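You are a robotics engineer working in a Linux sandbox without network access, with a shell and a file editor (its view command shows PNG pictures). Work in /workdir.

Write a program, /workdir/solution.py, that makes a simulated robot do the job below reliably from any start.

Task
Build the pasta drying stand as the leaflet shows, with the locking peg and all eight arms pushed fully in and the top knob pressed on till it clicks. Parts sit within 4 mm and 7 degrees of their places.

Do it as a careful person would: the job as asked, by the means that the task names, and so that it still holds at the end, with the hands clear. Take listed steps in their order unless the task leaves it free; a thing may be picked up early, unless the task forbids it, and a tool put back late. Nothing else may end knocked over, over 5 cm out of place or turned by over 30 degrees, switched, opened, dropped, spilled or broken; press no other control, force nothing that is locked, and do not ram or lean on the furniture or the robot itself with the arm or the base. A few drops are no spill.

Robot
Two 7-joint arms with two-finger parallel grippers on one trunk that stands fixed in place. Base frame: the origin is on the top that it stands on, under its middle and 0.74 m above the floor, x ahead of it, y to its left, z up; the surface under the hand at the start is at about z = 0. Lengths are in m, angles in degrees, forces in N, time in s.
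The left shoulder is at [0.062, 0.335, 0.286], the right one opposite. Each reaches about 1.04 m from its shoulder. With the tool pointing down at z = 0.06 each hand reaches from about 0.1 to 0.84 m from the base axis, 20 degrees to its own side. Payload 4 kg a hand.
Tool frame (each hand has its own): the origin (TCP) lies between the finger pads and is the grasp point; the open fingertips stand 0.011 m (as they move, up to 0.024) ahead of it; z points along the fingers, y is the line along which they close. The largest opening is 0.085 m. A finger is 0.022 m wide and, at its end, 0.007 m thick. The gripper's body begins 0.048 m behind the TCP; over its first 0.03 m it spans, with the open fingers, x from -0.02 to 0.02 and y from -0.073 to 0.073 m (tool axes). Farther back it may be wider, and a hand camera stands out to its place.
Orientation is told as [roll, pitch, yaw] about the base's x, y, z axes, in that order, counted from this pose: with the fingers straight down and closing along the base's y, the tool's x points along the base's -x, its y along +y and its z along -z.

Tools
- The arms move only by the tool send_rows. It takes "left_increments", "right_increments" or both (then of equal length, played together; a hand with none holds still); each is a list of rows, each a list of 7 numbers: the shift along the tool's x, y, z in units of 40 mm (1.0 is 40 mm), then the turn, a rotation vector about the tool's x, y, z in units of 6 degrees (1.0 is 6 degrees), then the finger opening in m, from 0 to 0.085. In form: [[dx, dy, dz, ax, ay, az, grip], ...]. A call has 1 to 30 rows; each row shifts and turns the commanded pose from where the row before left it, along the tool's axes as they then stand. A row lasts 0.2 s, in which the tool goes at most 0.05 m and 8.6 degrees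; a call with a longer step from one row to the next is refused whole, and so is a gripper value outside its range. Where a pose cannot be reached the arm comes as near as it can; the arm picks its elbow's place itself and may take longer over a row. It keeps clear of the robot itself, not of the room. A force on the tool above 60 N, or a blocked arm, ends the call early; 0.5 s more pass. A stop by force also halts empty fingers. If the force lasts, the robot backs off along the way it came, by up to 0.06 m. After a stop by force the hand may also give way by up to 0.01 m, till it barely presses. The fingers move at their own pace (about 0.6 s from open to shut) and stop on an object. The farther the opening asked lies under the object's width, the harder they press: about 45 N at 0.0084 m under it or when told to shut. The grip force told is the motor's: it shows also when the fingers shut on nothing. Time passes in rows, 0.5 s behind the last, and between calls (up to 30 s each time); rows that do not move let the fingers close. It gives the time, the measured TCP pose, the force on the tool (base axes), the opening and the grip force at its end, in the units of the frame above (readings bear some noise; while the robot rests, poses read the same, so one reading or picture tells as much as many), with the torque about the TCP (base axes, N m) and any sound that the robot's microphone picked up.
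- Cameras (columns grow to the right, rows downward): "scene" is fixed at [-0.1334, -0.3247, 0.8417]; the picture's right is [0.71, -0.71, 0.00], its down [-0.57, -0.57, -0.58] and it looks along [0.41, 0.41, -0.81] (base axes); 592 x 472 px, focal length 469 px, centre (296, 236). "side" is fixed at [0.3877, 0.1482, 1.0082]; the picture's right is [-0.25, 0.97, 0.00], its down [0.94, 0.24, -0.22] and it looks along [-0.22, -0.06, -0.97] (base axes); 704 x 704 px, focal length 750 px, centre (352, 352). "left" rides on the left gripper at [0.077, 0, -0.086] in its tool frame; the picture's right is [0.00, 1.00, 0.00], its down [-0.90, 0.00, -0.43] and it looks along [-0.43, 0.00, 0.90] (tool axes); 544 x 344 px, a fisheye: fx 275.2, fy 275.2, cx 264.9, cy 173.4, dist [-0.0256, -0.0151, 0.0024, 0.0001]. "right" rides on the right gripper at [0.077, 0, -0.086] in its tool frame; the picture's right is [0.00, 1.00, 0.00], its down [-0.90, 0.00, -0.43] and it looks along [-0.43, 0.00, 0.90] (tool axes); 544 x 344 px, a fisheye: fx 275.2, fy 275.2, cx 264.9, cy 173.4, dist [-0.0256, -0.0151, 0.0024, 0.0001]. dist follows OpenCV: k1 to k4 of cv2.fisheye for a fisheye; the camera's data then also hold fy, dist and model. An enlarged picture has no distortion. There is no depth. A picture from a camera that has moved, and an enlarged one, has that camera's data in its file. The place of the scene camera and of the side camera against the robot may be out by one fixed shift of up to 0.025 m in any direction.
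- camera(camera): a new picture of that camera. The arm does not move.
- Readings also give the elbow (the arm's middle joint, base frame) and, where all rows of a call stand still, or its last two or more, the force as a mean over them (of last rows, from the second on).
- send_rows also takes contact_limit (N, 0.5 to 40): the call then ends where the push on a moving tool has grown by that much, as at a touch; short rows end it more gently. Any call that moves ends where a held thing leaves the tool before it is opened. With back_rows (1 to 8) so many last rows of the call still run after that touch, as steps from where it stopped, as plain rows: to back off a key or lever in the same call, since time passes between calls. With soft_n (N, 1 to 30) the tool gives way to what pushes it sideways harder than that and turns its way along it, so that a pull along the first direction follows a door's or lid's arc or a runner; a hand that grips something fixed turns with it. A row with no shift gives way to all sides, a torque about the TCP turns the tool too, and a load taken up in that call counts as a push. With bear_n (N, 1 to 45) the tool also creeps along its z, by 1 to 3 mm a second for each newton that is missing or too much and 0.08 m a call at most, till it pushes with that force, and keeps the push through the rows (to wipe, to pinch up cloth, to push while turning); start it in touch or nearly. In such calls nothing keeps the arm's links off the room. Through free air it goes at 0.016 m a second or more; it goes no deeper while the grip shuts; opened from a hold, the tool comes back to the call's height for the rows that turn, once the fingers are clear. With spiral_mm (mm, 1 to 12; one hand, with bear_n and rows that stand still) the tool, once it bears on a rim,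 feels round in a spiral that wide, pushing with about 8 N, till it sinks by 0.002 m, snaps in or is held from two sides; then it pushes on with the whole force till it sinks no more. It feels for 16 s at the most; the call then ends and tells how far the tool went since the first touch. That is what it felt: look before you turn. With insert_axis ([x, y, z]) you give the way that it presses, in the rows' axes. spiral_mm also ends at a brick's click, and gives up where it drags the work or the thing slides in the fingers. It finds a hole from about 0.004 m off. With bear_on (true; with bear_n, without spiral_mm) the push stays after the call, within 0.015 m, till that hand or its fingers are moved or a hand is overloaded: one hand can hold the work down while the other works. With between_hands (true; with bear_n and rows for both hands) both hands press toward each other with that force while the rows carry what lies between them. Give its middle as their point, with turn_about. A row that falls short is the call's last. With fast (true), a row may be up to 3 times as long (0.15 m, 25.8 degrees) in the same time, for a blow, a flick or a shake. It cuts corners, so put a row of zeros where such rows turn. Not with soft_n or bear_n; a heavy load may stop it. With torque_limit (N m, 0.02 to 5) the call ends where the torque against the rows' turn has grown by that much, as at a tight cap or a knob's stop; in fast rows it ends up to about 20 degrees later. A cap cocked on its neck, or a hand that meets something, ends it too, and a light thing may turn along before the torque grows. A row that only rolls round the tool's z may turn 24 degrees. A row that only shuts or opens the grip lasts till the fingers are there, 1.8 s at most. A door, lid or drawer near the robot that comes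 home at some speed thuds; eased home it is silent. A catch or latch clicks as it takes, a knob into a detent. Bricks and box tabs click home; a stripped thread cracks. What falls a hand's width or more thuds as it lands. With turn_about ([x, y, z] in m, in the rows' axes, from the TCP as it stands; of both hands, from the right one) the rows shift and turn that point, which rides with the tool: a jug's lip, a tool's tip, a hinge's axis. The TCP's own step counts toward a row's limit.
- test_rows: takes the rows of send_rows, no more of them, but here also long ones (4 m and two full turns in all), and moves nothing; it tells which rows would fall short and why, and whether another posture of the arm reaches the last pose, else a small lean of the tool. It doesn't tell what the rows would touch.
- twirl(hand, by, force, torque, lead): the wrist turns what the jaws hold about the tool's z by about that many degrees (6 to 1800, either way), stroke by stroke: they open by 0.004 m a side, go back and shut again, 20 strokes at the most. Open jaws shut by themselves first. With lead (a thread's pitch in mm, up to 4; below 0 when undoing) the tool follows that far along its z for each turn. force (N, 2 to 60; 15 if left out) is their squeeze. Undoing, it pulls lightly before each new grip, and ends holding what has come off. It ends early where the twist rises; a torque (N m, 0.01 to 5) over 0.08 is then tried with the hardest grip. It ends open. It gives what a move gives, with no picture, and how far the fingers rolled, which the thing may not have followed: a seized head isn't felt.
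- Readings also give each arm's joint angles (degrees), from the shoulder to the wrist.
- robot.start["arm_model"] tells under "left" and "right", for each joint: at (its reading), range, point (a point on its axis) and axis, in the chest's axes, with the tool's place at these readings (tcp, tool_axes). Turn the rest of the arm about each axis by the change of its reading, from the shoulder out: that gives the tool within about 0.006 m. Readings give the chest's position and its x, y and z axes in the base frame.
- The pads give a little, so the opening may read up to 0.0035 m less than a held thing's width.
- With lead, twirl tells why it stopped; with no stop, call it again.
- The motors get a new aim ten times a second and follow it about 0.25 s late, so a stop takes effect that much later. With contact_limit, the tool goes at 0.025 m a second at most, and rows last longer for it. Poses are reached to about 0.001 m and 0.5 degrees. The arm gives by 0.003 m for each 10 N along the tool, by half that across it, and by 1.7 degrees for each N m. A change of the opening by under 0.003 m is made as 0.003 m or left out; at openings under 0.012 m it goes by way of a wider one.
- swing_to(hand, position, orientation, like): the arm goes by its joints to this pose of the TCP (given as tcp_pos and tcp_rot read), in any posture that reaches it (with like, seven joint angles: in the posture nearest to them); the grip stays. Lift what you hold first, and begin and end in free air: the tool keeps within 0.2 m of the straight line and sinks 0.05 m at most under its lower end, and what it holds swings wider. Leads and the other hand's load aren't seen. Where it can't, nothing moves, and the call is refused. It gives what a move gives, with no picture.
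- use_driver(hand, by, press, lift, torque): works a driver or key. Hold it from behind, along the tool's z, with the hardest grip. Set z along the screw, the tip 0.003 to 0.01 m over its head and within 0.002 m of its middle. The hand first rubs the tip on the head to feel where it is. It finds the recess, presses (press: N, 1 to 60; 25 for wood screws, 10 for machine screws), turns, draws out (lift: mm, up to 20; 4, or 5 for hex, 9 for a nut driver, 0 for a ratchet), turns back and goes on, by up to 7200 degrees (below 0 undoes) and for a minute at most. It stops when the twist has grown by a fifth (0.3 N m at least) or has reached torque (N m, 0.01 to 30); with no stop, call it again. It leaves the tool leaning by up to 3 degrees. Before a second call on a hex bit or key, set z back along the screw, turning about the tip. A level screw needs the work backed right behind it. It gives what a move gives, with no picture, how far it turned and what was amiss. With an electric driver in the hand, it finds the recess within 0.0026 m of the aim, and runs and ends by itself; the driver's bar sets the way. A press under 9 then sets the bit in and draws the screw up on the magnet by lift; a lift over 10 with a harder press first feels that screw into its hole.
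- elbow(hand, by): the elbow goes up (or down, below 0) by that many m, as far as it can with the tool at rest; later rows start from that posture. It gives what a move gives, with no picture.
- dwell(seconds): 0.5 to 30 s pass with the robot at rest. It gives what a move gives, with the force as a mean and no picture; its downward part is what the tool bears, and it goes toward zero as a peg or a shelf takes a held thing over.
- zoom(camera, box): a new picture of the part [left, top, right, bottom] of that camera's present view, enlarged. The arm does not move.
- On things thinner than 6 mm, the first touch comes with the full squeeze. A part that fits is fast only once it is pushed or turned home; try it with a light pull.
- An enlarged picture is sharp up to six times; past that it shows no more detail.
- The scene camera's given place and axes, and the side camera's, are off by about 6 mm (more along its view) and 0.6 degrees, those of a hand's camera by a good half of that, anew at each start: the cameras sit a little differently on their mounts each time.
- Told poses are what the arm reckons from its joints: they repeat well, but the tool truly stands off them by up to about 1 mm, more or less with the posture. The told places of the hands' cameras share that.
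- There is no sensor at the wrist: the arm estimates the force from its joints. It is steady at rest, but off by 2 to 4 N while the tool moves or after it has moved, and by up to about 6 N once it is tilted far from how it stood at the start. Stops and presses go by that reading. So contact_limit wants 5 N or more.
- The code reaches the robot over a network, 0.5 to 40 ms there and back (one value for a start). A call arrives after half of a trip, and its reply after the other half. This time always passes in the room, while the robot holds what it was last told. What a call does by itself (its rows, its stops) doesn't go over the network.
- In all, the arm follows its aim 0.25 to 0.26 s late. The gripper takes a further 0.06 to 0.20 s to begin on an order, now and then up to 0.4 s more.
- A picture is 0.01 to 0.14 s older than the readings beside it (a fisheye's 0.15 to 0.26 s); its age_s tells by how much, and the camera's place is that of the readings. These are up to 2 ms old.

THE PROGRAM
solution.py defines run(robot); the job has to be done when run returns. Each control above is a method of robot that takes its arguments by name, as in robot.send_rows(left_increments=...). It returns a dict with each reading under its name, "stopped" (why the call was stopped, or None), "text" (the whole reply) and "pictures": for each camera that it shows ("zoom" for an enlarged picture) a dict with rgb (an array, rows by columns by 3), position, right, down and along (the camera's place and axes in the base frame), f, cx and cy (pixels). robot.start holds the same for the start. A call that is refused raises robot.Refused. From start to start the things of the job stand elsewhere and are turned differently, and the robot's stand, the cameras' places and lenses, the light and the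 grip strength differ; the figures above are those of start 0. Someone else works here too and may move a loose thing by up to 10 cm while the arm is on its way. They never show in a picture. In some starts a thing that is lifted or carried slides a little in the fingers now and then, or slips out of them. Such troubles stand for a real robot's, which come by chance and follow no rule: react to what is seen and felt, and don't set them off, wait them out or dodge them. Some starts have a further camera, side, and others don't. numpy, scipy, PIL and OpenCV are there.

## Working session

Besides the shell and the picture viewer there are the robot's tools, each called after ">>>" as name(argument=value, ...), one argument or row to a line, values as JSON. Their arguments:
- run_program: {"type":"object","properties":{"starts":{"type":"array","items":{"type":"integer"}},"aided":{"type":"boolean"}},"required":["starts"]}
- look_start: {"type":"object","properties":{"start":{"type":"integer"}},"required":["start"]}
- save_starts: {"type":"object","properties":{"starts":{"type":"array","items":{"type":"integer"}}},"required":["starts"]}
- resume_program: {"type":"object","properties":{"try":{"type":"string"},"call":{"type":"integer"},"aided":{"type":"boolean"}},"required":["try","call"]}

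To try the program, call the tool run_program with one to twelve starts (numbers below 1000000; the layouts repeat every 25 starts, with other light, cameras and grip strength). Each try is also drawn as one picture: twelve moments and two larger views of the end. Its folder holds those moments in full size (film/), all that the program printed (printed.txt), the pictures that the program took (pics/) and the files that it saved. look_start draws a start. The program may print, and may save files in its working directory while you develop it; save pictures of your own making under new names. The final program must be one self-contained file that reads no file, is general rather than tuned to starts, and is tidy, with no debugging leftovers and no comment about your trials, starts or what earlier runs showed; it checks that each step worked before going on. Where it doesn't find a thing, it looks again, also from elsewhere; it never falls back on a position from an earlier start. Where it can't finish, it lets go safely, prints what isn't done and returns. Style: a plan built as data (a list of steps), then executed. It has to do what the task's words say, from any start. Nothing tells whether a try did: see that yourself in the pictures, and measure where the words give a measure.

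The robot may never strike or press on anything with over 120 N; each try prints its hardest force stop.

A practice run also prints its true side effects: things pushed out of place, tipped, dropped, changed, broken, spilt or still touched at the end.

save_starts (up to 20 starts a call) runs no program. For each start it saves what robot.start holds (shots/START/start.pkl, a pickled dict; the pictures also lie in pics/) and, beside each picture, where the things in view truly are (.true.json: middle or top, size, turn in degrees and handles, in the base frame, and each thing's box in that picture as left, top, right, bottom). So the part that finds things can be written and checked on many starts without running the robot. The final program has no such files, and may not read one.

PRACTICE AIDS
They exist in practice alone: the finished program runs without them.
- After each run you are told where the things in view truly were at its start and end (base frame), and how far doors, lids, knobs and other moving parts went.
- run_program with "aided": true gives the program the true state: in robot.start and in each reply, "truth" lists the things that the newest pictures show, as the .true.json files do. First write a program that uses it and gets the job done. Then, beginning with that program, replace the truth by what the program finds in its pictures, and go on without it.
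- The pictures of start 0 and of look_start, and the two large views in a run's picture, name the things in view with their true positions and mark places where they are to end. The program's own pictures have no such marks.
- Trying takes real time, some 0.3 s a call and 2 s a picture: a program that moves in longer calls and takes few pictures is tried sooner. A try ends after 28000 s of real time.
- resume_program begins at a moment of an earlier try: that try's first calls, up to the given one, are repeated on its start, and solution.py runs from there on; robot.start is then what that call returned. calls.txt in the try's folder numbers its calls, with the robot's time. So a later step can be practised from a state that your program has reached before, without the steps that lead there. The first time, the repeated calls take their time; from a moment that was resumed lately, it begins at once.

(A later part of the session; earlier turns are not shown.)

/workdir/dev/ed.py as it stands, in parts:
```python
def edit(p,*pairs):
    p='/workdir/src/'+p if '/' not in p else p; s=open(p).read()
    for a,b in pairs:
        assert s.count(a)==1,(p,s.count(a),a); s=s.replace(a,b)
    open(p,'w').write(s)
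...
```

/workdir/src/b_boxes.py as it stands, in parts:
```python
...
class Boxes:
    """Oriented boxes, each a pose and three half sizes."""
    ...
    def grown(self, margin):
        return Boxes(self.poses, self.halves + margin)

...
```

```bash
cd /workdir && cat src/g_cell.py src/h_scout.py
```

```text
# ---------------------------------------------------------------- the table as known, and moving over it

TABLE = Boxes.spanning((-400, 1200, -1200, 1200, -100, 0))
CAMERA_MAST = Boxes.spanning((-150, 50, -50, 50, 0, 110), (-150, 20, -30, 30, 0, 900))
OTHER_WORK = Boxes.spanning((-400, 1200, -1200, -570, 0, 300))
BEHIND_LEAFLET = Boxes.spanning((90, 700, -1200, 1200, 0, 170), (160, 700, -1200, 1200, 0, 330))
UNEXPLORED = Boxes.spanning((-100, 800, -600, 600, 0, 180), (470, 800, -600, 600, 0, 280))
SIDE_STEPS = [frame(turn("z", yaw)[:3, 0] * distance) for distance in (0.05, 0.11) for yaw in range(0, 360, 45)]
BEFORE = 0.06


@dataclass(eq=False)
class Thing:
    """A thing on the table, with the step that it is `meant` for or was fitted in.

    It is `lost` if it has left its pose; `rested` is the pose from which it was last taken up.
    """

    kind: Kind
    pose: np.ndarray
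    lost: bool = False
    meant: Step = None
    step: Step = None
    rested: np.ndarray = None

    @property
    def boxes(self):
        return self.kind.shape.boxes.at(self.pose)

    @property
    def middle(self):
        return carry(self.pose, self.kind.shape.middle)


@dataclass(eq=False)
class Grasp:
    """An arm's way to hold a thing: `hold` is the thing's pose in the tool's frame."""

    arm: Arm
    thing: Thing
    grip: Grip
    hold: np.ndarray

    @property
    def load(self):
        return self.thing.kind.shape.boxes.at(self.hold)

    def shows(self, point):
        """Whether the hand leaves its camera a view of a point in the thing's frame."""
        return not jaws(self.grip.width * MM).crossed(carry(self.hold, [point]), self.arm.mount[:3, 3]).any()


def together(things):
    """The things as one shape, in the frame of the first."""
    return Shape(members=[(thing.kind.shape, inverse(things[0].pose) @ thing.pose) for thing in things])


def raised(pose, height):
    return shift(z=max(0.0, height - pose[2, 3])) @ pose


def backed(pose, distance=BEFORE):
    return pose @ shift(z=-distance)


def tilt(pose):
    """Degrees by which a tool leans from pointing straight down."""
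    return np.degrees(np.arccos(np.clip(-pose[2, 2], -1, 1)))


class Cell:
    """Keeps track of the things and moves the arms clear of them."""

    def __init__(self, robot):
        self.robot, self.readings = robot, dict(robot.start)
        self.arms = [Arm(robot, name, self.readings) for name in HANDS]
        self.things, self.held = [], None
        self.fixtures, self.unexplored = CAMERA_MAST + OTHER_WORK, UNEXPLORED
        self.parking = {arm: arm.outline(PARKED[arm.name]) for arm in self.arms}

    def other(self, arm):
        return self.arms[arm is self.arms[0]]

    def boxes(self, *without):
        """The boxes of the things whose places are known."""
        without += (self.held.thing,) if self.held else ()
        return sum((thing.boxes for thing in self.things if not thing.lost and thing not in without), Boxes())

    def surroundings(self, arm):
        return TABLE + self.fixtures + self.parking[self.other(arm)]

    def obstacles(self, arm):
        return self.surroundings(arm) + self.unexplored + self.boxes()

    def holds(self, arm):
        return self.held is not None and self.held.arm is arm

    def hand(self, arm):
        """The fingers as they stand, with what they hold."""
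        return jaws(round(max(arm.opening, arm.read("opening")), 3)) + (self.held.load if self.holds(arm) else Boxes())

    def route(self, arm, goal):
        """The lowest way to the goal that keeps well clear, or else the clearest."""
        start, hand, step = arm.pose, self.hand(arm), 0.02 if self.held else 0.035
        margin = np.clip(arm.chain.margin(arm.chain.solve(start)) - 1, -5, 2)
        outside = arm.room(start, hand, self.unexplored, margin) > 0
        obstacles = self.obstacles(arm) if outside else self.surroundings(arm) + self.boxes()
        first, last = (arm.room(pose, hand, obstacles, margin) for pose in (start, goal))
        if first == OUT_OF_REACH or last < -0.008:
            raise Trouble(f"the {arm.name} arm cannot go there")

        def clearest(paths):
            best, most = None, -0.012
            for path in paths:
                spare = 0.0
                for pose in path:
                    wanted = min(0.02, first + 0.15 * apart(start, pose)[0], last + 0.15 * apart(pose, goal)[0])
                    room = arm.room(pose, hand, obstacles, margin)
                    spare = min(spare, room - wanted if room > min(first, last, 0.003) - 0.001 else -1)
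                    if spare <= most:
                        break
                best, most = (path, spare) if spare > most else (best, most)
                if most > -0.003:
                    break
            return best

        def climbs(pose, height):
            for corner in [pose, backed(pose, 0.08)] + [side_step @ pose for side_step in SIDE_STEPS]:
                yield straight(pose, corner, step) + straight(corner, raised(corner, height), step)

        def crossings():
            for height in (0, *np.arange(min(start[2, 3], goal[2, 3]) + 0.04, 0.56, 0.04)):
                ascent, descent = clearest(climbs(start, height)), clearest(climbs(goal, height))
                if ascent and descent and (across := arm.sweep(ascent[-1], descent[-1], step)):
                    yield ascent + across + descent[-2::-1] + [goal]

        path = clearest(crossings())
        if path is None:
            raise Trouble(f"the {arm.name} arm has no clear way")
        return [pose for before, pose in zip([start] + path, path) if not np.allclose(before, pose)]

    def move(self, arm, poses, **options):
        """Follows the poses; tells whether a touch, as asked for in the options, ended the move."""
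        stopped = arm.follow(poses, **options)
        if self.holds(arm):
            self.held.thing.pose = arm.pose @ self.held.hold
            if arm.read("opening") < 0.6 * self.held.grip.width * MM or "left the tool" in (stopped or ""):
                thing, self.held = self.held.thing, None
                thing.lost, thing.step = True, None
                raise Slip(f"the {thing.kind.name} slipped out of the fingers")
        if stopped and not options:
            raise Trouble(f"the {arm.name} arm was stopped: {stopped}")
        return bool(stopped)

    def travel(self, arm, goal):
        """Takes an arm to a pose in free air, with the other arm out of the way."""
        other = self.other(arm)
        if not other.parked:
            self.go(other, PARKED[other.name])
        self.go(arm, goal)

    def go(self, arm, goal):
        if arm.twisted and not self.holds(arm) and apart(arm.pose, goal)[0] > 0.15:
            with contextlib.suppress(Trouble):
                self.move(arm, self.route(arm, raised(arm.pose, HIGH)))
                arm.swing(raised(goal, HIGH))
        self.move(arm, self.route(arm, goal) + [goal])
        distance, angle = apart(arm.pose, goal)
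        if distance > 0.006 or angle > 3:
            raise Trouble(f"the {arm.name} arm fell short by {distance / MM:.0f} mm")

    def steer(self, arm, start, goal, stages=3):
        """Goes straight to the goal in stages, each of which makes up for the error left by the one before."""
        for pose in straight(start, goal, apart(start, goal)[0] / stages + 1e-6):
            self.move(arm, straight(arm.pose, pose, 0.008) + [pose])
        distance, angle = apart(arm.pose, goal)
        if distance > 0.002 or angle > 1.5:
            raise Trouble(f"the {arm.name} arm fell short by {distance / MM:.0f} mm")

    def open(self, arm, opening):
        if opening != arm.opening:
            arm.opening = opening
            self.move(arm, [arm.pose] * 4)

    def climb(self, arm):
        """Takes a hand up from where it is, if it can."""
        if arm.pose[2, 3] < HIGH - 0.02:
            with contextlib.suppress(Trouble):
                self.travel(arm, raised(arm.pose, HIGH))

    def prepare(self, arm, opening):
        """Sets the empty fingers to an opening, higher up if there is no room for that here."""
        if arm.room(arm.pose, jaws(opening), self.obstacles(arm)) < 0.005:
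            self.climb(arm)
        self.open(arm, opening)

    # ------------------------------------------------------------ looking

    def view(self, arm, picture):
        cover = jaws(round(arm.read("opening"), 3)).at(arm.pose) + arm.links(arm.posture) + arm.column
        return View(picture, arm.pose @ arm.mount, cover + self.other(arm).outline() + CAMERA_MAST)

    def wide(self, arm):
        view = self.view(arm, self.robot.camera(camera=arm.name)["pictures"][arm.name])
        view.cover += self.hand(arm).at(arm.pose)
        return view

    def zoom(self, arm, point, radius):
        """A list with an enlarged view of a ball round the point, or empty if that is out of the picture."""
        lens, camera = arm.lens, arm.pose @ arm.mount
        pixel = lens.project(point, camera)
        half = np.clip(lens.focal[0] * np.arctan(radius / np.linalg.norm(point - camera[:3, 3])), 45, 171)
        if not lens.within(pixel, -0.6 * half):
            return []
        pixel = np.clip(pixel, half, lens.size - half)
        box = [int(value) for value in (*(pixel - half), *(pixel + half))]
        return [self.view(arm, self.robot.zoom(camera=arm.name, box=box)["pictures"]["zoom"])]

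    def vantages(self, arm, thing, focus, attitudes):
        """Poses in the given attitudes from which the arm sees the thing round the focus, the best first."""
        hand, obstacles, rated = self.hand(arm), self.obstacles(arm), []
        others, distances = self.boxes(thing) + arm.column + CAMERA_MAST, (0.08, 0.11, 0.15, 0.2, 0.26)
        for attitude, x, y, z in itertools.product(attitudes, (0, 0.04), (0, -0.03, 0.03), distances):
            pose = frame(focus, attitude[:3, :3]) @ shift(-x, -y, -z)
            if arm.room(pose, hand, obstacles) < 0.015:
                continue
            camera = pose @ arm.mount
            points = carry(thing.pose, thing.kind.shape.edges(carry(inverse(thing.pose), camera[:3, 3]))[0])
            seen = arm.lens.within(arm.lens.project(points, camera), 15) \
                & ~(others + hand.at(pose)).crossed(points, camera[:3, 3]).any(0)
            worth = np.exp(-np.linalg.norm(points[seen] - focus, axis=1) / 0.04).sum()
            rated.append((worth / (z + 0.15 + abs(y)), pose))
        return [pose for worth, pose in sorted(rated, key=lambda entry: -entry[0]) if worth > 0]


# ---------------------------------------------------------------- finding and measuring the things

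STATIONS = [
    ("right", (0.30, -0.36), 90), ("right", (0.44, -0.20), 180), ("right", (0.32, -0.06), -90),
    ("left", (0.28, 0.40), -90), ("left", (0.44, 0.30), 180), ("left", (0.30, 0.16), 90)]
MORE_STATIONS = [
    ("left", (0.24, 0.10), 30), ("left", (0.50, 0.20), 120), ("left", (0.42, 0.46), -45),
    ("right", (0.50, -0.30), -60), ("right", (0.22, -0.10), 0), ("right", (0.30, 0.10), -120)]
SEARCHED = (-0.04, -0.58), (0.68, 0.56)
LIKELY, FAINT, AGREED = 0.15, 0.33, 0.4


def all_round(*pitches):
    return [pointing_down((0, 0, 0), yaw, pitch) for yaw in range(0, 360, 60) for pitch in pitches]


def distinct(poses, shape):
    """The poses without those that put the shape nearly where an earlier one does."""
    kept = []
    for pose in poses:
        if all(np.linalg.norm(carry(pose, shape.middle) - carry(other, shape.middle)) > 0.012
               or apart(pose, other)[1] > 20 for other in kept):
            kept.append(pose)
    return kept


def loosely(thing, millimetres, degrees, height=0.8, slope=0.4):
    """A covariance for a thing that may have shifted and turned, mainly on the level that it rests on."""
    return spread((millimetres, millimetres, height), (slope, slope, degrees), thing.pose, frame(thing.middle))


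class Scout(Cell):
    """Finds the things with the hand cameras and keeps their poses true."""

    def __init__(self, robot):
        super().__init__(robot)
        self.stand, self.shots, self.sought = {}, [], GROUPS
        self.tours = itertools.cycle((STATIONS, MORE_STATIONS))

    def tour(self, stations):
        """Wide views from high stations, each with its arm and the tool's pose."""
        shots = []
        for arm in self.arms:
            self.climb(arm)
        for name, place, yaw in stations:
            arm = self.arms[HANDS.index(name)]
            if not self.holds(arm):
                self.prepare(arm, WIDE)
            try:
                self.travel(arm, pointing_down((*place, HIGH), yaw, 5))
            except Trouble as trouble:
                print(f"looking from elsewhere: {trouble}")
            shots.append((self.wide(arm), arm, arm.pose))
        return shots

    @staticmethod
    def survey(shots):
        for view, arm, tool in shots:
            view.pose = tool @ arm.mount
        return Survey([view for view, _, _ in shots], *SEARCHED)

    def rise(self):
        """Takes both hands up from wherever they start."""
        for arm in self.arms:
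            self.move(arm, straight(arm.pose, raised(arm.pose, HIGH)))
        for arm in self.arms:
            arm.swing(PARKED[arm.name])

    def find_base(self):
        self.shots += self.tour(next(self.tours))
        if not self.find([(BASE, np.eye(4))], self.survey(self.shots)):
            raise Trouble("the marble base is not found")
        self.stand["base"] = self.things[0]

    def find_parts(self):
        survey = self.survey(self.shots)
        self.sought = [group for group in self.sought if not self.find(group, survey)]
        if self.sought:
            self.shots = self.shots[-len(STATIONS):] + self.tour(next(self.tours))
            raise Trouble("not found: " + ", ".join(group[-1][0].name for group in self.sought))
        self.unexplored = Boxes()

    def find(self, group, survey):
        """Adds a group's things where the survey, and then a closer look, show them."""
        shape = Shape(members=[(kind.shape, pose) for kind, pose in group])
        candidates = [pose for likeness, pose in survey.candidates(shape, [np.eye(4)], self.boxes()) if likeness > LIKELY]
        if group[0][0] is LEAFLET:
            return self.find_leaflet(candidates, survey.views)
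        for pose in distinct(candidates, shape)[:4]:
            whole = Thing(group[0][0] if len(group) == 1 else Kind(group[0][0].name, shape), pose)
            if self.confirm(whole, loosely(whole, 6, 6) if self.stand else spread(6, (1, 1, 4))):
                self.things += [Thing(kind, levelled(whole.pose) @ inner) for kind, inner in group]
                return True
        return False

    def find_leaflet(self, candidates, views):
        """Adds the leaflet, and with it the furniture that stands behind it at the table's far edge."""
        ahead = [pose for pose in candidates if pose[0, 3] > 0.35 and abs(heading(pose)) < 45]
        fits = [measure(views, LEAFLET.shape, pose, spread((8, 20, 0.1), (0.1, 0.1, 3))) for pose in ahead[:12]]
        if fits:
            leaflet = Thing(LEAFLET, max(fits, key=lambda fit: fit[2])[0])
            self.things.append(leaflet)
            self.fixtures += BEHIND_LEAFLET.at(shift(leaflet.pose[0, 3]))
        return bool(fits)

    def calibrate(self, name):
        """Learns how the camera sits on the hand, from the base seen in many attitudes."""
        arm = self.arms[HANDS.index(name)]
        base, hand, obstacles = self.stand["base"], self.hand(arm), self.obstacles(arm)
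        poses = []
        for k, yaw in enumerate(range(0, 360, 45)):
            choices = [raised(pointing_down(base.middle, yaw, pitch) @ shift(z=-0.2), HIGH * (k % 2))
                       for pitch in ((0, 15, -15), (-15, 0, 15), (25, 10, -10))[k % 3]]
            poses += [pose for pose in choices if arm.room(pose, hand, obstacles) > 0.012][:1]
        poses.sort(key=lambda pose: arm.chain.solve(pose)[6])
        shots = []
        for pose in poses[::1 if arm.posture[6] < 0 else -1]:
            with contextlib.suppress(Trouble):
                self.travel(arm, pose)
                shots += [(view, arm.pose) for view in self.zoom(arm, base.middle, 0.115)]
        mount, pose, agreeing = hand_eye(shots, BASE.shape, base.pose, arm.mount)
        if agreeing < 4:
            raise Trouble(f"the {arm.name} camera could not be calibrated")
        arm.mount, base.pose = mount, pose

    def cover(self, *things):
        """All that may hide the things, the hand's load included."""
        carried = self.held.thing.boxes if self.held and self.held.thing not in things else Boxes()
        return self.boxes(*things) + carried

    def refine(self, thing, views, *priors, or_at=()):
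        """Corrects a thing's pose if the views show it near there; tells whether they do.

        A later prior, or another pose to start from, has to explain the views better than the first.
        """
        guesses = itertools.product((thing.pose, *or_at), priors)
        fits = [measure(views, thing.kind.shape, pose, prior, self.cover(thing)) for pose, prior in guesses]
        pose, _, support = fits[np.argmax([fit[2] - 0.02 * min(rank, 2) for rank, fit in enumerate(fits)])]
        if support > AGREED:
            thing.pose = pose
        return support > AGREED

    def close_up(self, arm, thing):
        return self.zoom(arm, thing.middle, thing.kind.shape.radius + 0.012)

    def approach(self, thing, focus, *attitudes, arm=None):
        """Takes the given or the nearer arm to where it sees the thing well, and gives that arm.

        The lists of attitudes are tried in turn.
        """
        arms = [arm] if arm else sorted(self.arms, key=lambda arm: np.linalg.norm(arm.chain.points[1] - focus))
        for choices, arm in itertools.product(attitudes, arms):
            for pose in self.vantages(arm, thing, focus, choices)[:3]:
                with contextlib.suppress(Trouble):
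                    self.travel(arm, pose)
                    return arm
        raise Trouble(f"no camera can get a view of the {thing.kind.name}")

    def confirm(self, thing, prior, sides=1):
        """Looks closely, from so many sides at least, at where a thing is supposed to be."""
        post, guess, views = thing.kind is TALL_POST, thing.pose, []
        focus = carry(guess, (0, 0, 0.06)) if post else thing.middle
        attitudes = [all_round(-20), all_round(0)] if post else [all_round(0, 25)]
        for looks in range(1, 4):
            try:
                arm = self.approach(thing, focus, *attitudes)
            except Trouble:
                return False
            views += self.close_up(arm, thing)
            thing.pose = guess
            if not self.refine(thing, views, prior, or_at=thing.kind.look_alikes(guess)):
                return False
            thing.pose = thing.kind.at_rest(thing.pose)
            if looks >= sides and (not post or self.find_cross_hole(arm, thing)):
                return True
            attitudes.insert(0, [turn("z", yaw) @ arm.pose for yaw in (110, 160, -110)])
        return False

    def find_cross_hole(self, arm, post):
        """Tells the post's drilled faces from its plain ones, which look alike from afar."""
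        hole, votes = CROSS_HOLES[0], set()
        for view, quarter in itertools.product(self.zoom(arm, carry(post.pose, (0, 0, 0.029)), 0.04), range(4)):
            face = post.pose @ turn("z", 90 * quarter) @ hole.pose
            if unit(view.eye - face[:3, 3]) @ face[:3, 2] > 0.2 \
                    and view.sees(carry(face, 1.5 * hole.points), self.cover(post)).all():
                votes.add(view.shows_rim(hole, face) == (quarter % 2 == 0))
        if votes == {False}:
            post.pose = post.pose @ turn("z", 90)
        return len(votes) == 1

    def whereabouts(self, thing, survey):
        """The poses at which the survey shows a lost thing, the likeliest first; it may have dropped back, too."""
        shape, others = thing.kind.shape, self.boxes(thing)
        found = survey.candidates(shape, thing.kind.rests, others)
        if thing.rested is not None:
            propped = survey.candidates(shape, thing.kind.propped(), others)
            found += [(0.9 * likeness, pose) for likeness, pose in propped if shape.boxes.at(pose).gap(others) < 0.006]
            found.append((LIKELY + survey.likeness(shape, thing.rested, others), thing.rested))
        return [pose for likeness, pose in sorted(found, key=lambda entry: -entry[0]) if likeness > LIKELY]

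    def relocate(self, thing):
        """Searches for a thing that is not where it was, first near there and then all over the table."""
        arm = min(self.arms, key=lambda arm: np.linalg.norm(arm.chain.points[1] - thing.middle))
        place, last, shots, seen = np.clip(thing.middle[:2], (0.24, -0.4), (0.5, 0.45)), thing.pose, [], []
        twins = sum((other.boxes for other in self.things if other.kind is thing.kind and not other.lost), Boxes())
        shape = thing.kind.shape
        top = max(shape.boxes.at(rest).corners()[..., 2].max() for rest in thing.kind.rests)
        self.unexplored = Boxes.spanning((-100, 800, -600, 600, 0, top / MM + 24))
        try:
            for stations in ([(arm.name, place, yaw) for yaw in (-120, 0, 120)], STATIONS, MORE_STATIONS):
                shots += self.tour(stations)
                poses = seen + self.whereabouts(thing, self.survey(shots))
                for thing.pose in distinct(poses, shape)[len(seen):][:4]:
                    seen.append(thing.pose)
                    if self.confirm(thing, loosely(thing, 6, 8, 4, 5), sides=2) and not shape.clashes(thing.pose, twins):
                        thing.lost = False
                        return self.check_neighbours(thing)
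        finally:
            self.unexplored = Boxes()
        thing.pose = last
        raise Trouble(f"the {thing.kind.name} cannot be found")

    def check_neighbours(self, thing):
        """Measures anew the loose parts that a fallen or shifted thing may have nudged."""
        for other in self.things:
            loose = other is not thing and other.kind.grips and not other.step and not other.lost
            if loose and other.boxes.gap(thing.boxes) < 0.008:
                self.confirm(other, loosely(other, 6, 8, 1, 2))
```

```bash
cd /workdir && cat src/i_plan.py
```

```text
# ---------------------------------------------------------------- choosing how to take a part

LIFT, HOVER, LET_GO, STROKE = 0.035, 0.014, 0.0025, 0.07
BLOCKED, REGRASP = 100.0, 3.0


def nearest_alike(kind, pose, like):
    """Of the poses in which a part looks the same as at `pose`, the one turned most nearly as `like` is."""
    pose = max((pose @ turned for turned in kind.alike), key=lambda pose: np.sum(pose[:3, :3] * like[:3, :3]))
    return pose @ turn("z", heading(inverse(pose) @ like)) if kind.round else pose


@functools.lru_cache(maxsize=None)
def ways_to_hold(kind, spares):
    """Each grip and hold in which the part is clear of the open hand, with what speaks against it."""
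    ranked = [(0.2 * rank, grip) for rank, grip in enumerate(kind.grips)] + [(2, grip) for grip in kind.spares * spares]
    return [(rank + cost, grip, hold) for rank, grip in ranked for hold, cost in grip.holds()
            if kind.shape.boxes.at(hold).gap(jaws(grip.opening) + WRIST) > 0.002]


def openness(spot, boxes):
    """How far it is from the vertical through a spot on the table to the nearest of the boxes."""
    return Boxes.spanning((-1, 1, -1, 1, 0, 300)).at(shift(*spot[:2])).gap(boxes, 0.2)


@dataclass(eq=False)
class Place:
    """A part's pose, the boxes that stand round it, and the shift by which the part leaves it."""

    kind: Kind
    pose: np.ndarray
    around: Boxes
    way_out: np.ndarray = field(default_factory=lambda: shift(z=LIFT))


@dataclass(order=True)
class Choice:
    """A grasp with the tool's pose at a place, and all that speaks against it."""

    cost: float
    grasp: Grasp = field(default=None, compare=False)
    tool: np.ndarray = field(default=None, compare=False)


class Planner(Scout):
    """Weighs the arms, parts and grips against each other."""

    def __init__(self, robot):
        super().__init__(robot)
        self.tried = []

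    def seat(self, step):
        """Where the step's part is to be: on its host as that stands, or as it will stand."""
        host = self.stand[step.host].pose if step.host in self.stand else self.seat(STEPS[step.host])
        return host @ step.seat

    def by_then(self, step, *without):
        """The boxes that will stand on the table when the step's turn has come."""
        earlier = itertools.takewhile(lambda other: other is not step, STEPS.values())
        earlier = [other for other in earlier if other.name not in self.stand]
        gone = [thing for thing in self.things if not thing.step and any(thing.kind is other.kind for other in earlier)]
        return sum((other.kind.shape.boxes.at(self.seat(other)) for other in earlier), self.boxes(*gone, *without))

    def place_of(self, step, *without):
        seat = self.seat(step)
        return Place(step.kind, seat, self.by_then(step, *without), frame(seat[:3, 2] * (step.depth * MM + HOVER)))

    def working_at(self, place, grasp, bound=BLOCKED):
        """The best tool pose for a grasp on a part at a place, with its cost, if that lies under the bound."""
        arm, grip, best = grasp.arm, grasp.grip, Choice(BLOCKED)
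        obstacles = place.around + self.surroundings(arm)
        for tool in sorted((place.pose @ turned @ inverse(grasp.hold) for turned in place.kind.alike), key=tilt):
            cost, room, aside = (tilt(tool) / 40) ** 2, 0.01, place.way_out @ tool
            if cost >= min(bound, best.cost) or tilt(tool) > 100:
                break
            for pose, opening in ((tool, grip.opening), (tool, grip.width * MM), (aside, grip.width * MM),
                                  (backed(tool), grip.opening), (backed(tool, BEFORE / 2), grip.opening)):
                room = min(room, arm.room(pose, jaws(opening), obstacles))
                if room < 0.0015:
                    break
            else:
                cost += (arm.strain(tool) + arm.strain(aside)) / 2 + (1 - room / 0.01) ** 2
                cost += 0 if arm.reaches(raised(backed(tool), 0.3)) else 2
                best = min(best, Choice(cost, grasp, tool))
        return best

    def ways_at(self, place, spares=False):
        """Every grasp that works at a place, the best first; those already tried in vain rank lower."""
        ways = []
        for arm, (against, grip, hold) in itertools.product(self.arms, ways_to_hold(place.kind, spares)):
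            way = self.working_at(place, Grasp(arm, None, grip, hold))
            way.cost += against + 0.15 * arm.parked
            way.cost += sum(0.7 if grasp.hold is hold else 0.3 for grasp in self.tried if grasp.arm is arm)
            ways += [way] if way.grasp else []
        return sorted(ways)

    def joined(self, ways, place, bound=BLOCKED):
        """Of the ways that work at one place, the best that also works at another, with both tool poses."""
        best = Choice(bound), None
        for way in ways:
            there = self.working_at(place, way.grasp, best[0].cost - way.cost)
            if there.grasp:
                there.cost += way.cost + np.linalg.norm(there.tool[:3, 3] - way.tool[:3, 3])
                best = (there, way.tool) if there < best[0] else best
        return best

    def with_furniture(self, boxes):
        """The boxes and all that stands fixed on the table."""
        return sum((arm.column for arm in self.arms), self.fixtures + boxes)

    def spots(self, thing, others):
        """Poses of the thing, at rest in all ways on the most open spots of the table."""
        others, shape, spots = self.with_furniture(others), thing.kind.shape, []
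        ys = self.stand["base"].pose[1, 3] + np.arange(-0.48, 0.2, 0.03)
        grid = itertools.product(np.arange(0.2, 0.52, 0.03), ys)
        for spot in sorted(grid, key=lambda spot: -openness(spot, others)):
            if len(spots) < 6 and all(np.hypot(*np.subtract(spot, other)) > 0.08 for other in spots):
                spots.append(spot)
        poses = [standing(*spot, yaw) @ rest for spot in spots for rest in thing.kind.rests
                 for yaw in range(0, 90 if rest[2, 2] > 0.9 else 360, 45)]
        return [pose for pose in poses if shape.boxes.at(pose).gap(others) > 0.015]

    def plan(self, step):
        """A part for the step, how to take it, if at all, and a pose to set it down at first if that serves better."""
        loose = [thing for thing in self.things if thing.kind is step.kind and not thing.step]
        things = [thing for thing in loose if thing.meant is step] or [thing for thing in loose if not thing.meant]
        things.sort(key=lambda thing: np.linalg.norm(thing.middle - self.seat(step)[:3, 3]))
        if not things:
            raise Trouble(f"no {step.kind.name} is left")
        onward = [way for way in self.ways_at(self.place_of(step, things[0]))
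                  if not step.level or way.grasp.shows((0, 0, -HOVER))]
        if not onward:
            raise Trouble(f"no hand can get at the place of the {step.name}")
        best, taken, stopover = Choice(BLOCKED), things[0], None
        for thing in things:
            direct, _ = self.joined(onward, Place(step.kind, thing.pose, self.by_then(step, thing)), best.cost)
            best, taken = (direct, thing) if direct.grasp else (best, taken)
        for thing in things[:2] if best.cost > REGRASP + 2 else []:
            now, then = self.boxes(thing), self.by_then(step, thing)
            takes = self.ways_at(Place(step.kind, thing.pose, now), spares=True)
            for pose in self.spots(thing, now + then) if takes else []:
                second, _ = self.joined(onward, Place(step.kind, pose, then), best.cost - REGRASP - takes[0].cost)
                first, tool = self.joined(takes, Place(step.kind, shift(z=LET_GO) @ pose, now),
                                          (best.cost - REGRASP - second.cost) * bool(second.grasp))
                if first.grasp:
                    best, taken, stopover = Choice(first.cost + second.cost + REGRASP, first.grasp, tool), thing, pose
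        taken.meant = step
        return taken, best, stopover

    def strokes(self, thing):
        """The free level shifts of a thing, those that end in the most open place first."""
        others = self.with_furniture(self.boxes(thing))
        yaw = heading(thing.pose if abs(thing.pose[2, 2]) > 0.7 else thing.pose @ turn("y", 90))
        strokes = [turn("z", yaw + more)[:3, 0] * STROKE for more in range(0, 360, 30)]
        least = min(0, thing.boxes.at(up(3)).gap(others)) - 0.002
        strokes = [stroke for stroke in strokes if thing.boxes.at(frame(stroke / 3) @ up(3)).gap(others) > least
                   and thing.boxes.at(frame(stroke) @ up(3)).gap(others) > least]
        return sorted(strokes, key=lambda stroke: -openness(thing.middle + stroke, others))

    def ways_to_rake(self, thing):
        """Arms with poses that put the shut fingertips behind the thing, and the strokes that then push it out."""
        fingers, boxes, around = jaws(0.0), thing.boxes, self.boxes(thing)
        heights = [max(0, boxes.lowest()) + 0.003] + [0.027] * int(boxes.corners()[..., 2].max() > 0.033)
        for aside, height, stroke, pitch, yaw, roll in itertools.product(
                (0, -0.1, 0.1), heights, self.strokes(thing), (0, 20, 40, 60), range(0, 360, 30), (0, 90, 180, 270)):
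            tool = pointing_down(thing.middle + aside * np.cross(stroke, (0, 0, 1)), yaw, pitch)
            tool = backed(tool @ turn("z", roll), fingertip(0))
            tool = shift(z=height - fingers.at(tool).lowest()) @ tool
            behind = (frame(-stroke * share) @ tool for share in np.arange(0.2, 2, 0.1))
            tool = next((pose for pose in behind if fingers.at(pose).gap(boxes) > 0.004), tool)
            if fingers.at(backed(tool, BEFORE / 2)).gap(boxes) < 0.002:
                continue
            poses = [frame(stroke * share) @ pose for share in (0, 1, 0.5) for pose in (tool, backed(tool))]
            for arm in self.arms:
                if all(arm.room(pose, fingers, around + self.surroundings(arm)) > 0.001 for pose in poses):
                    yield arm, tool, stroke
```

```bash
cd /workdir && cat src/j_build.py
```

```text
# ---------------------------------------------------------------- taking parts and putting them down

TOUCH = 8.0


class Handler(Planner):
    """Takes things up and sets them down."""

    def fetch(self, step):
        """Takes up a part for the step, by way of a better spot on the table if need be."""
        for _ in range(4):
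            thing, choice, stopover = self.plan(step)
            if not choice.grasp:
                self.rake(thing)
                continue
            self.pick_up(thing, choice)
            if stopover is None:
                return
            self.set_down(stopover)
        raise Trouble(f"the {step.kind.name} cannot be taken the right way")

    def make_room(self, step):
        """Moves the step's part aside now if the growing stand would put it out of reach."""
        thing, choice, stopover = self.plan(step)
        if stopover is not None:
            self.pick_up(thing, choice)
            self.set_down(stopover)

    def rake(self, thing):
        """Pushes a thing that the fingers cannot get round toward a more open place."""
        for arm, tool, stroke in itertools.islice(self.ways_to_rake(thing), 12):
            with contextlib.suppress(Trouble):
                self.prepare(arm, 0.0)
                self.travel(arm, backed(tool))
                break
        else:
            raise Trouble(f"there is no way to get at the {thing.kind.name}")
        thing.lost, thing.rested = True, thing.pose
        self.push(arm, tool)
        self.push(arm, frame(stroke) @ arm.pose)
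        self.move(arm, straight(arm.pose, backed(arm.pose), 0.01))
        self.relocate(thing)

    def push(self, arm, goal):
        """Goes gently toward the goal, till it is reached or something stops the tool."""
        self.move(arm, straight(arm.pose, goal, 0.002) + [goal], contact_limit=TOUCH)

    def pick_up(self, thing, choice):
        arm = choice.grasp.arm
        self.take(thing, choice.grasp, choice.tool)
        lift = shift(z=LIFT if thing.boxes.at(shift(z=LIFT)).gap(self.boxes()) > 0 else 2 * LIFT)
        self.move(arm, straight(arm.pose, lift @ arm.pose, 0.005))

    def take(self, thing, grasp, tool):
        """Closes the fingers on a thing, after a last look from just before it."""
        arm, grip = grasp.arm, grasp.grip
        self.tried.append(grasp)
        thing.rested = thing.pose
        self.prepare(arm, grip.opening)
        self.travel(arm, backed(tool))
        if not self.refine(thing, self.close_up(arm, thing), loosely(thing, 3, 4, 0.4)):
            thing.lost = True
            raise Trouble(f"the {thing.kind.name} is not where it was")
        thing.pose = nearest_alike(thing.kind, thing.pose, tool @ grasp.hold)
        tool = self.off_the_table(thing.pose @ inverse(grasp.hold), grip)
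        self.steer(arm, backed(tool), backed(tool, 0.035), stages=1)
        self.move(arm, straight(arm.pose, tool, 0.005) + [tool], contact_limit=TOUCH + 4)
        if apart(arm.pose, tool)[0] < 0.004:
            self.open(arm, 0.0)
        if abs(arm.read("opening") / MM - grip.width + 0.5) > 3.5:
            thing.lost = True
            self.draw_back(arm, grip)
            raise Trouble(f"the fingers missed the {thing.kind.name}")
        hold = inverse(arm.pose) @ thing.pose
        self.held = Grasp(arm, thing, grip, frame(hold[:3, 3] * (1, 0, 1), grasp.hold[:3, :3]))

    @staticmethod
    def off_the_table(tool, grip):
        lowest = min(jaws(opening).at(tool).lowest() for opening in (grip.width * MM, grip.opening))
        return shift(z=max(0, 0.0012 - lowest)) @ tool

    def inspect_hold(self):
        """Measures how the part now lies in the fingers, in which it may have slid and turned."""
        arm, thing = self.held.arm, self.held.thing
        views = self.close_up(arm, thing)
        for end in (2 * thing.kind.shape.middle, (0, 0, 0)):
            views += self.zoom(arm, carry(thing.pose, end), 0.02 if thing.kind.round else 0.03)
        pads = arm.pose @ shift(z=self.held.grip.back * MM)
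        priors = [spread((slide, 0.6, slide), (0.5, 1.3 * slide, 0.7), thing.pose, pads) for slide in (1, 3, 8)]
        if not self.refine(thing, views, *priors):
            raise Trouble(f"the {thing.kind.name} is not seen in the fingers")
        self.held.hold = inverse(arm.pose) @ thing.pose

    def way_down(self, pose):
        """How to lay the held thing down at a pose; the fingertips may keep it a little off the table."""
        return self.working_at(Place(self.held.thing.kind, shift(z=3 * LET_GO) @ pose, self.boxes()), self.held)

    def set_down(self, pose):
        """Leaves the held thing at rest at a pose."""
        arm, thing, way = self.held.arm, self.held.thing, self.way_down(pose)
        if not way.grasp:
            raise Trouble(f"the {thing.kind.name} cannot be set down")
        self.travel(arm, shift(z=LIFT) @ way.tool)
        with contextlib.suppress(Trouble):
            self.inspect_hold()
        pose = nearest_alike(thing.kind, pose, thing.pose)
        tool = self.off_the_table(pose @ inverse(self.held.hold), self.held.grip)
        self.move(arm, straight(arm.pose, shift(z=0.02) @ tool, 0.01))
        self.move(arm, straight(arm.pose, tool, 0.003) + [tool], contact_limit=TOUCH)
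        thing.pose = pose
        self.release()

    def put_aside(self):
        """Sets the held thing, if there is one, down wherever that goes best."""
        if self.held:
            spots = self.spots(self.held.thing, self.boxes())
            if not spots:
                raise Trouble(f"there is no free spot for the {self.held.thing.kind.name}")
            self.set_down(min(spots, key=self.way_down))

    def release(self):
        arm, grip, self.held = self.held.arm, self.held.grip, None
        self.draw_back(arm, grip)

    def draw_back(self, arm, grip):
        self.open(arm, grip.opening)
        self.move(arm, straight(arm.pose, backed(arm.pose), 0.01))


# ---------------------------------------------------------------- fitting

ENTRY, HOME, OVERSHOOT, DROOP = 0.007, 0.0015, 0.002, 2.2
NUDGES = [(0, 0), (0, 0), (-1.5, 0), (1.5, 0), (0, 1.5), (0, -1.5)]
CLICK_FORCES = (15, 25, 35, 45)


class Builder(Handler):
    """Fits the parts and checks that they are home."""

    def settle(self):
        """Puts the stand's parts back on the heights that their fits give them."""
        base = self.stand["base"]
        self.shift_stand(levelled(base.pose) @ inverse(base.pose))
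        for thing in self.stand.values():
            if thing.step and not thing.kind.round:
                seat = self.seat(thing.step)
                thing.pose = seat @ levelled(inverse(seat) @ thing.pose)

    def shift_stand(self, motion):
        for thing in self.stand.values():
            thing.pose = motion @ thing.pose

    def mouth(self, step):
        return carry(self.seat(step), (0, 0, step.depth * MM))

    def sight(self, arm, step):
        """Measures the stand, and then the step's host, from where the arm is; tells whether it saw the stand."""
        self.settle()
        parts = [thing for thing in self.stand.values() if not thing.kind.round]
        whole = Thing(Kind("stand", together(parts)), parts[0].pose)
        pose, _, support = measure(self.close_up(arm, whole), whole.kind.shape, whole.pose, loosely(whole, 3, 2),
                                   self.cover(*parts))
        if support > FAINT:
            self.shift_stand(pose @ inverse(whole.pose))
            host = self.stand[step.host]
            if step.name not in self.stand or step.level:
                self.refine(host, self.zoom(arm, self.mouth(step), 0.06 if step.level else 0.04), loosely(host, 1, 1))
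        return support > FAINT

    def find_stand(self):
        """Follows the stand to where it has been moved."""
        parts = list(self.stand.values())
        whole, before = Thing(Kind("stand", together(parts)), parts[0].pose), parts[0].pose
        for thing in parts:
            self.things.remove(thing)
        try:
            self.relocate(whole)
            self.shift_stand(whole.pose @ inverse(before))
        finally:
            self.things = parts + self.things

    def aim(self, step, out, nudge=(0, 0)):
        """The tool's pose with the held part a distance out of its seat."""
        seat = self.seat(step) @ shift(nudge[0] * MM, nudge[1] * MM, out)
        return nearest_alike(step.kind, seat, self.held.thing.pose) @ inverse(self.held.hold)

    def offset(self, step, thing):
        """Where the part's end is, from its seat; the last figure tells how far it stands out."""
        return carry(inverse(self.seat(step)), nearest_alike(step.kind, thing.pose, self.seat(step))[:3, 3])

    def bring(self, step):
        """Carries the held part near to its place, and measures that place on the way."""
        arm = self.held.arm
        for yaw in (0, 0, 40, -40):
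            tool = self.working_at(self.place_of(step), self.held).tool
            if tool is None:
                raise Trouble(f"the {step.kind.name} cannot be fitted as it is held")
            self.approach(self.stand[step.host], self.mouth(step), [turn("z", yaw) @ tool], all_round(0, 25), arm=arm)
            if self.sight(arm, step):
                return self.travel(arm, backed(self.aim(step, step.depth * MM + HOVER), 0.025))
            self.find_stand()
        raise Trouble("the stand is not seen from the loaded hand")

    def line_up(self, step, nudge):
        """Sets the held part's end just before its place; a rod's hole is seen once more between the fingers."""
        arm, host, depth = self.held.arm, self.stand[step.host], step.depth * MM
        self.inspect_hold()
        self.steer(arm, arm.pose, self.aim(step, depth + HOVER), stages=2)
        if step.level:
            prior = spread((1, 1, 0.4), 0.2, host.pose, self.seat(step) @ shift(z=depth))
            self.refine(host, self.zoom(arm, self.mouth(step), 0.02), prior)
        self.steer(arm, self.aim(step, depth + HOVER, nudge), self.aim(step, depth + 0.002, nudge), stages=2)

    def sunk(self, step):
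        """How deep the held part is in its place.

        The stand gives way to a rod, so there the camera has to tell: the mouth is the darkest spot along it.
        """
        arm, pose = self.held.arm, self.held.thing.pose
        depth = step.depth * MM - self.offset(step, self.held.thing)[2]
        for view in self.zoom(arm, self.mouth(step), 0.025) if step.level else []:
            axis, lengths = pose[:3, 2], depth + np.arange(0.004, -0.011, -0.00025)
            ridge = pose[:3, 3] + 0.0045 * unit(np.cross(axis, np.cross(view.eye - pose[:3, 3], axis)))
            brightness = view.tones_at(ridge + np.outer(lengths, axis))[:, 2]
            dark = lengths[brightness < brightness.min() + 0.2]
            depth = min(depth, (dark[0] if step.kind is ARM else dark[-1]) + 0.0012)
        return depth

    def insert(self, step):
        """Gets the held part's end into its place, and tries again after a new look where it does not go in."""
        arm, depth = self.held.arm, step.depth * MM
        for nudge in NUDGES:
            self.bring(step)
            self.line_up(step, nudge)
            self.push(arm, self.aim(step, depth - ENTRY, nudge))
            if self.sunk(step) > 0.7 * ENTRY:
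                return
            self.move(arm, straight(arm.pose, self.aim(step, depth + HOVER, nudge), 0.002))
        raise Trouble(f"the {step.kind.name} does not go in")

    def drive_home(self, step):
        """Pushes the held part all the way in and lets go, but never while that tips the stand.

        A rod also takes its host back to the middle of its play.
        """
        arm, thing, host = self.held.arm, self.held.thing, self.stand[step.host]
        if step.level:
            host.pose = host.pose @ turn("z", wrap(heading(self.stand["base"].pose) - heading(host.pose), 45))
        self.readings.pop("heard", None)
        self.push(arm, self.aim(step, -OVERSHOOT))
        out = step.depth * MM - self.sunk(step) if step.kind is ARM else self.offset(step, thing)[2]
        if step.kind is ARM and out > 0.003:
            self.move(arm, straight(arm.pose, self.aim(step, out - OVERSHOOT), 0.001))
        self.note_fitted(step, thing, out)
        self.release()

    def note_fitted(self, step, thing, out):
        self.stand[step.name], thing.step, thing.lost = thing, step, False
        thing.pose = self.seat(step) @ shift(z=max(0, out))

    def unfit(self, step):
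        self.stand.pop(step.name).step = None

    def look_over(self, step, arm=None):
        """How far the fitted part stands out of its seat, as seen by the given arm or from beside the part."""
        thing = self.stand[step.name]
        out, outward = self.offset(step, thing)[2], heading(self.seat(step) @ turn("y", 90))
        for yaws in (None, (90, -90), (45, -45, 0))[arm is None:]:
            if yaws:
                focus = carry(thing.pose, thing.kind.shape.middle * 1.4)
                arm = self.approach(thing, focus, [pointing_down((0, 0, 0), outward + yaw) for yaw in yaws])
            if self.sight(arm, step):
                mouth = self.seat(step) @ up(step.depth / 2)
                thing.pose = mouth @ turn("y", DROOP * step.level) @ up(-step.depth / 2)
                prior = spread((0.5, 0.5, 6), 1.5, thing.pose, mouth) if step.level else spread((1, 1, 1.5), 1)
                as_left = [thing.pose @ shift(z=out)] * int(out > HOME)
                if self.refine(thing, self.close_up(arm, thing), prior, or_at=as_left):
                    return self.offset(step, thing)[2]
        self.unfit(step)
        thing.lost = True
        raise Trouble(f"the {step.name} is not in its place")

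    @property
    def clicked(self):
        return any(sound in self.readings.get("heard", "") for sound in ("snap", "click"))

    def run_up(self, step):
        """From where the fingers start to press a part, as a shift; they come from below to lift a drooping rod."""
        distance = max(0, self.offset(step, self.stand[step.name])[2]) + 0.005
        return shift(z=-min(0.008, 0.7 * distance) * step.level) @ frame(self.seat(step)[:3, 2] * distance)

    def way_to_press(self, step):
        thing, grip = self.stand[step.name], step.kind.shove
        place = Place(step.kind, self.seat(step), self.boxes(thing), self.run_up(step))
        return min(self.working_at(place, Grasp(arm, thing, grip, hold))
                   for arm in self.arms for hold, _ in grip.holds())

    def press(self, step):
        """Pushes a fitted part home with the shut fingers on its outer end."""
        way = self.way_to_press(step)
        if not way.grasp:
            raise Trouble(f"the fingers cannot get at the end of the {step.name}")
        arm, ready = way.grasp.arm, self.run_up(step) @ way.tool
        self.prepare(arm, 0.0)
        self.travel(arm, backed(ready, 0.03))
        self.steer(arm, backed(ready, 0.03), ready, stages=2)
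        self.push(arm, frame(self.seat(step)[:3, 2] * -OVERSHOOT) @ way.tool)
        for force in CLICK_FORCES if step.clicks else ():
            if not self.clicked:
                self.move(arm, [arm.pose] * 10, bear_n=force)
        self.stand[step.name].pose = self.seat(step)
        self.move(arm, straight(arm.pose, ready, 0.002) + straight(ready, backed(ready), 0.01))

    def mount(self, step):
        """Fetches a part and puts it in; gives the arm that did. One that slips at its place may have dropped in."""
        self.fetch(step)
        arm, thing = self.held.arm, self.held.thing
        try:
            self.insert(step)
            self.drive_home(step)
        except Slip:
            *aside, out = self.offset(step, thing)
            if np.hypot(*aside) < 0.005 and (out < step.depth * MM or not step.level):
                self.note_fitted(step, thing, out * step.level)
            raise
        return arm

    def fit(self, step):
        """Brings a step about, from whatever state an earlier attempt has left."""
        out = self.look_over(step, None if step.name in self.stand else self.mount(step))
        for _ in range(2):
            if (step.clicks and not self.clicked) or (step.level and out > HOME and self.way_to_press(step).grasp):
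                self.press(step)
                out = self.look_over(step)
        if out > 2 * HOME and not step.kind.shove:
            self.unfit(step)
        if out > 2 * HOME or (step.clicks and not self.clicked):
            raise Trouble(f"the {step.name} is not fully home")

    def park(self):
        for arm in sorted(self.arms, key=lambda arm: arm.parked):
            self.go(arm, PARKED[arm.name])
            self.open(arm, WIDE)

    def lower_and_let_go(self):
        """Lowers what is held, right where it is, till it touches something."""
        if self.held:
            arm, drop = self.held.arm, self.held.thing.boxes.lowest()
            self.push(arm, shift(z=-drop) @ arm.pose)
            self.release()

    def withdraw(self):
        """Leaves the work as it is, with the hands empty and clear of it."""
        for action in (self.put_aside, self.lower_and_let_go, self.park, self.rise):
            with contextlib.suppress(Trouble, Slip, self.robot.Refused):
                if not all(arm.parked for arm in self.arms):
                    action()


# ---------------------------------------------------------------- the job

ATTEMPTS = 6
PLAN = [
    ("raise the hands", Builder.rise),
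    ("find the base", Builder.find_base),
    *((f"calibrate the {name} camera", Builder.calibrate, name) for name in HANDS),
    ("find the parts", Builder.find_parts),
    *((f"keep the {name} within reach", Builder.make_room, STEPS[name])
      for name in ("top knob", "upper hub", "short post", "lower hub")),
    *((f"fit the {step.name}", Builder.fit, step) for step in STEPS.values()),
    *((f"check the {step.name}", Builder.fit, step) for step in STEPS.values() if step.level),
    ("take the hands away", Builder.park)]


def carry_out(builder, task, action, *arguments):
    """Tries a task till it is done, setting right between the attempts what went wrong; tells whether it is."""
    builder.tried = []
    for _ in range(ATTEMPTS):
        try:
            builder.put_aside()
            for thing in builder.things:
                if thing.lost:
                    builder.relocate(thing)
            action(builder, *arguments)
            return True
        except (Trouble, Slip, builder.robot.Refused) as trouble:
            print(f"{task}: {trouble}")
    return False


def run(robot):
    builder = Builder(robot)
    for done, task in enumerate(PLAN):
        if not carry_out(builder, *task):
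            builder.withdraw()
            print("not done: " + "; ".join(name for name, *_ in PLAN[done:]))
            return
    print("the stand is built")
```

```bash
cd /workdir && grep -n "grown" dev/*.py | head; cd dev && cat > /tmp/e1.py <<'EOF'
from ed import edit
edit('b_boxes', ('''    def grown(self, margin):
        return Boxes(self.poses, self.halves + margin)

''', ''))
EOF
cat ed.py
```

```text
dev/col.py:22:    for k in range(len(v.cover.halves)): lab[v.cover[k].grown(.01).crossed(v.eye+d*best[:,None],v.eye)[0]]=-1
def edit(p,*pairs):
    p='/workdir/src/'+p if '/' not in p else p; s=open(p).read()
    for a,b in pairs:
        assert s.count(a)==1,(p,s.count(a),a); s=s.replace(a,b)
    open(p,'w').write(s)
def fn(p,name,new):
    p='/workdir/src/'+p; s=open(p).read()
    i=s.index('    def %s('%name); ends=[x for x in (s.find('\n    def ',i+5),s.find('\n    @',i+5),s.find('\n    # ---',i+5),s.find('\n\n\n',i)+1) if x>0]
    j=min(ends) if ends else len(s); open(p,'w').write(s[:i]+new.strip('\n')+'\n'+s[j:])
```

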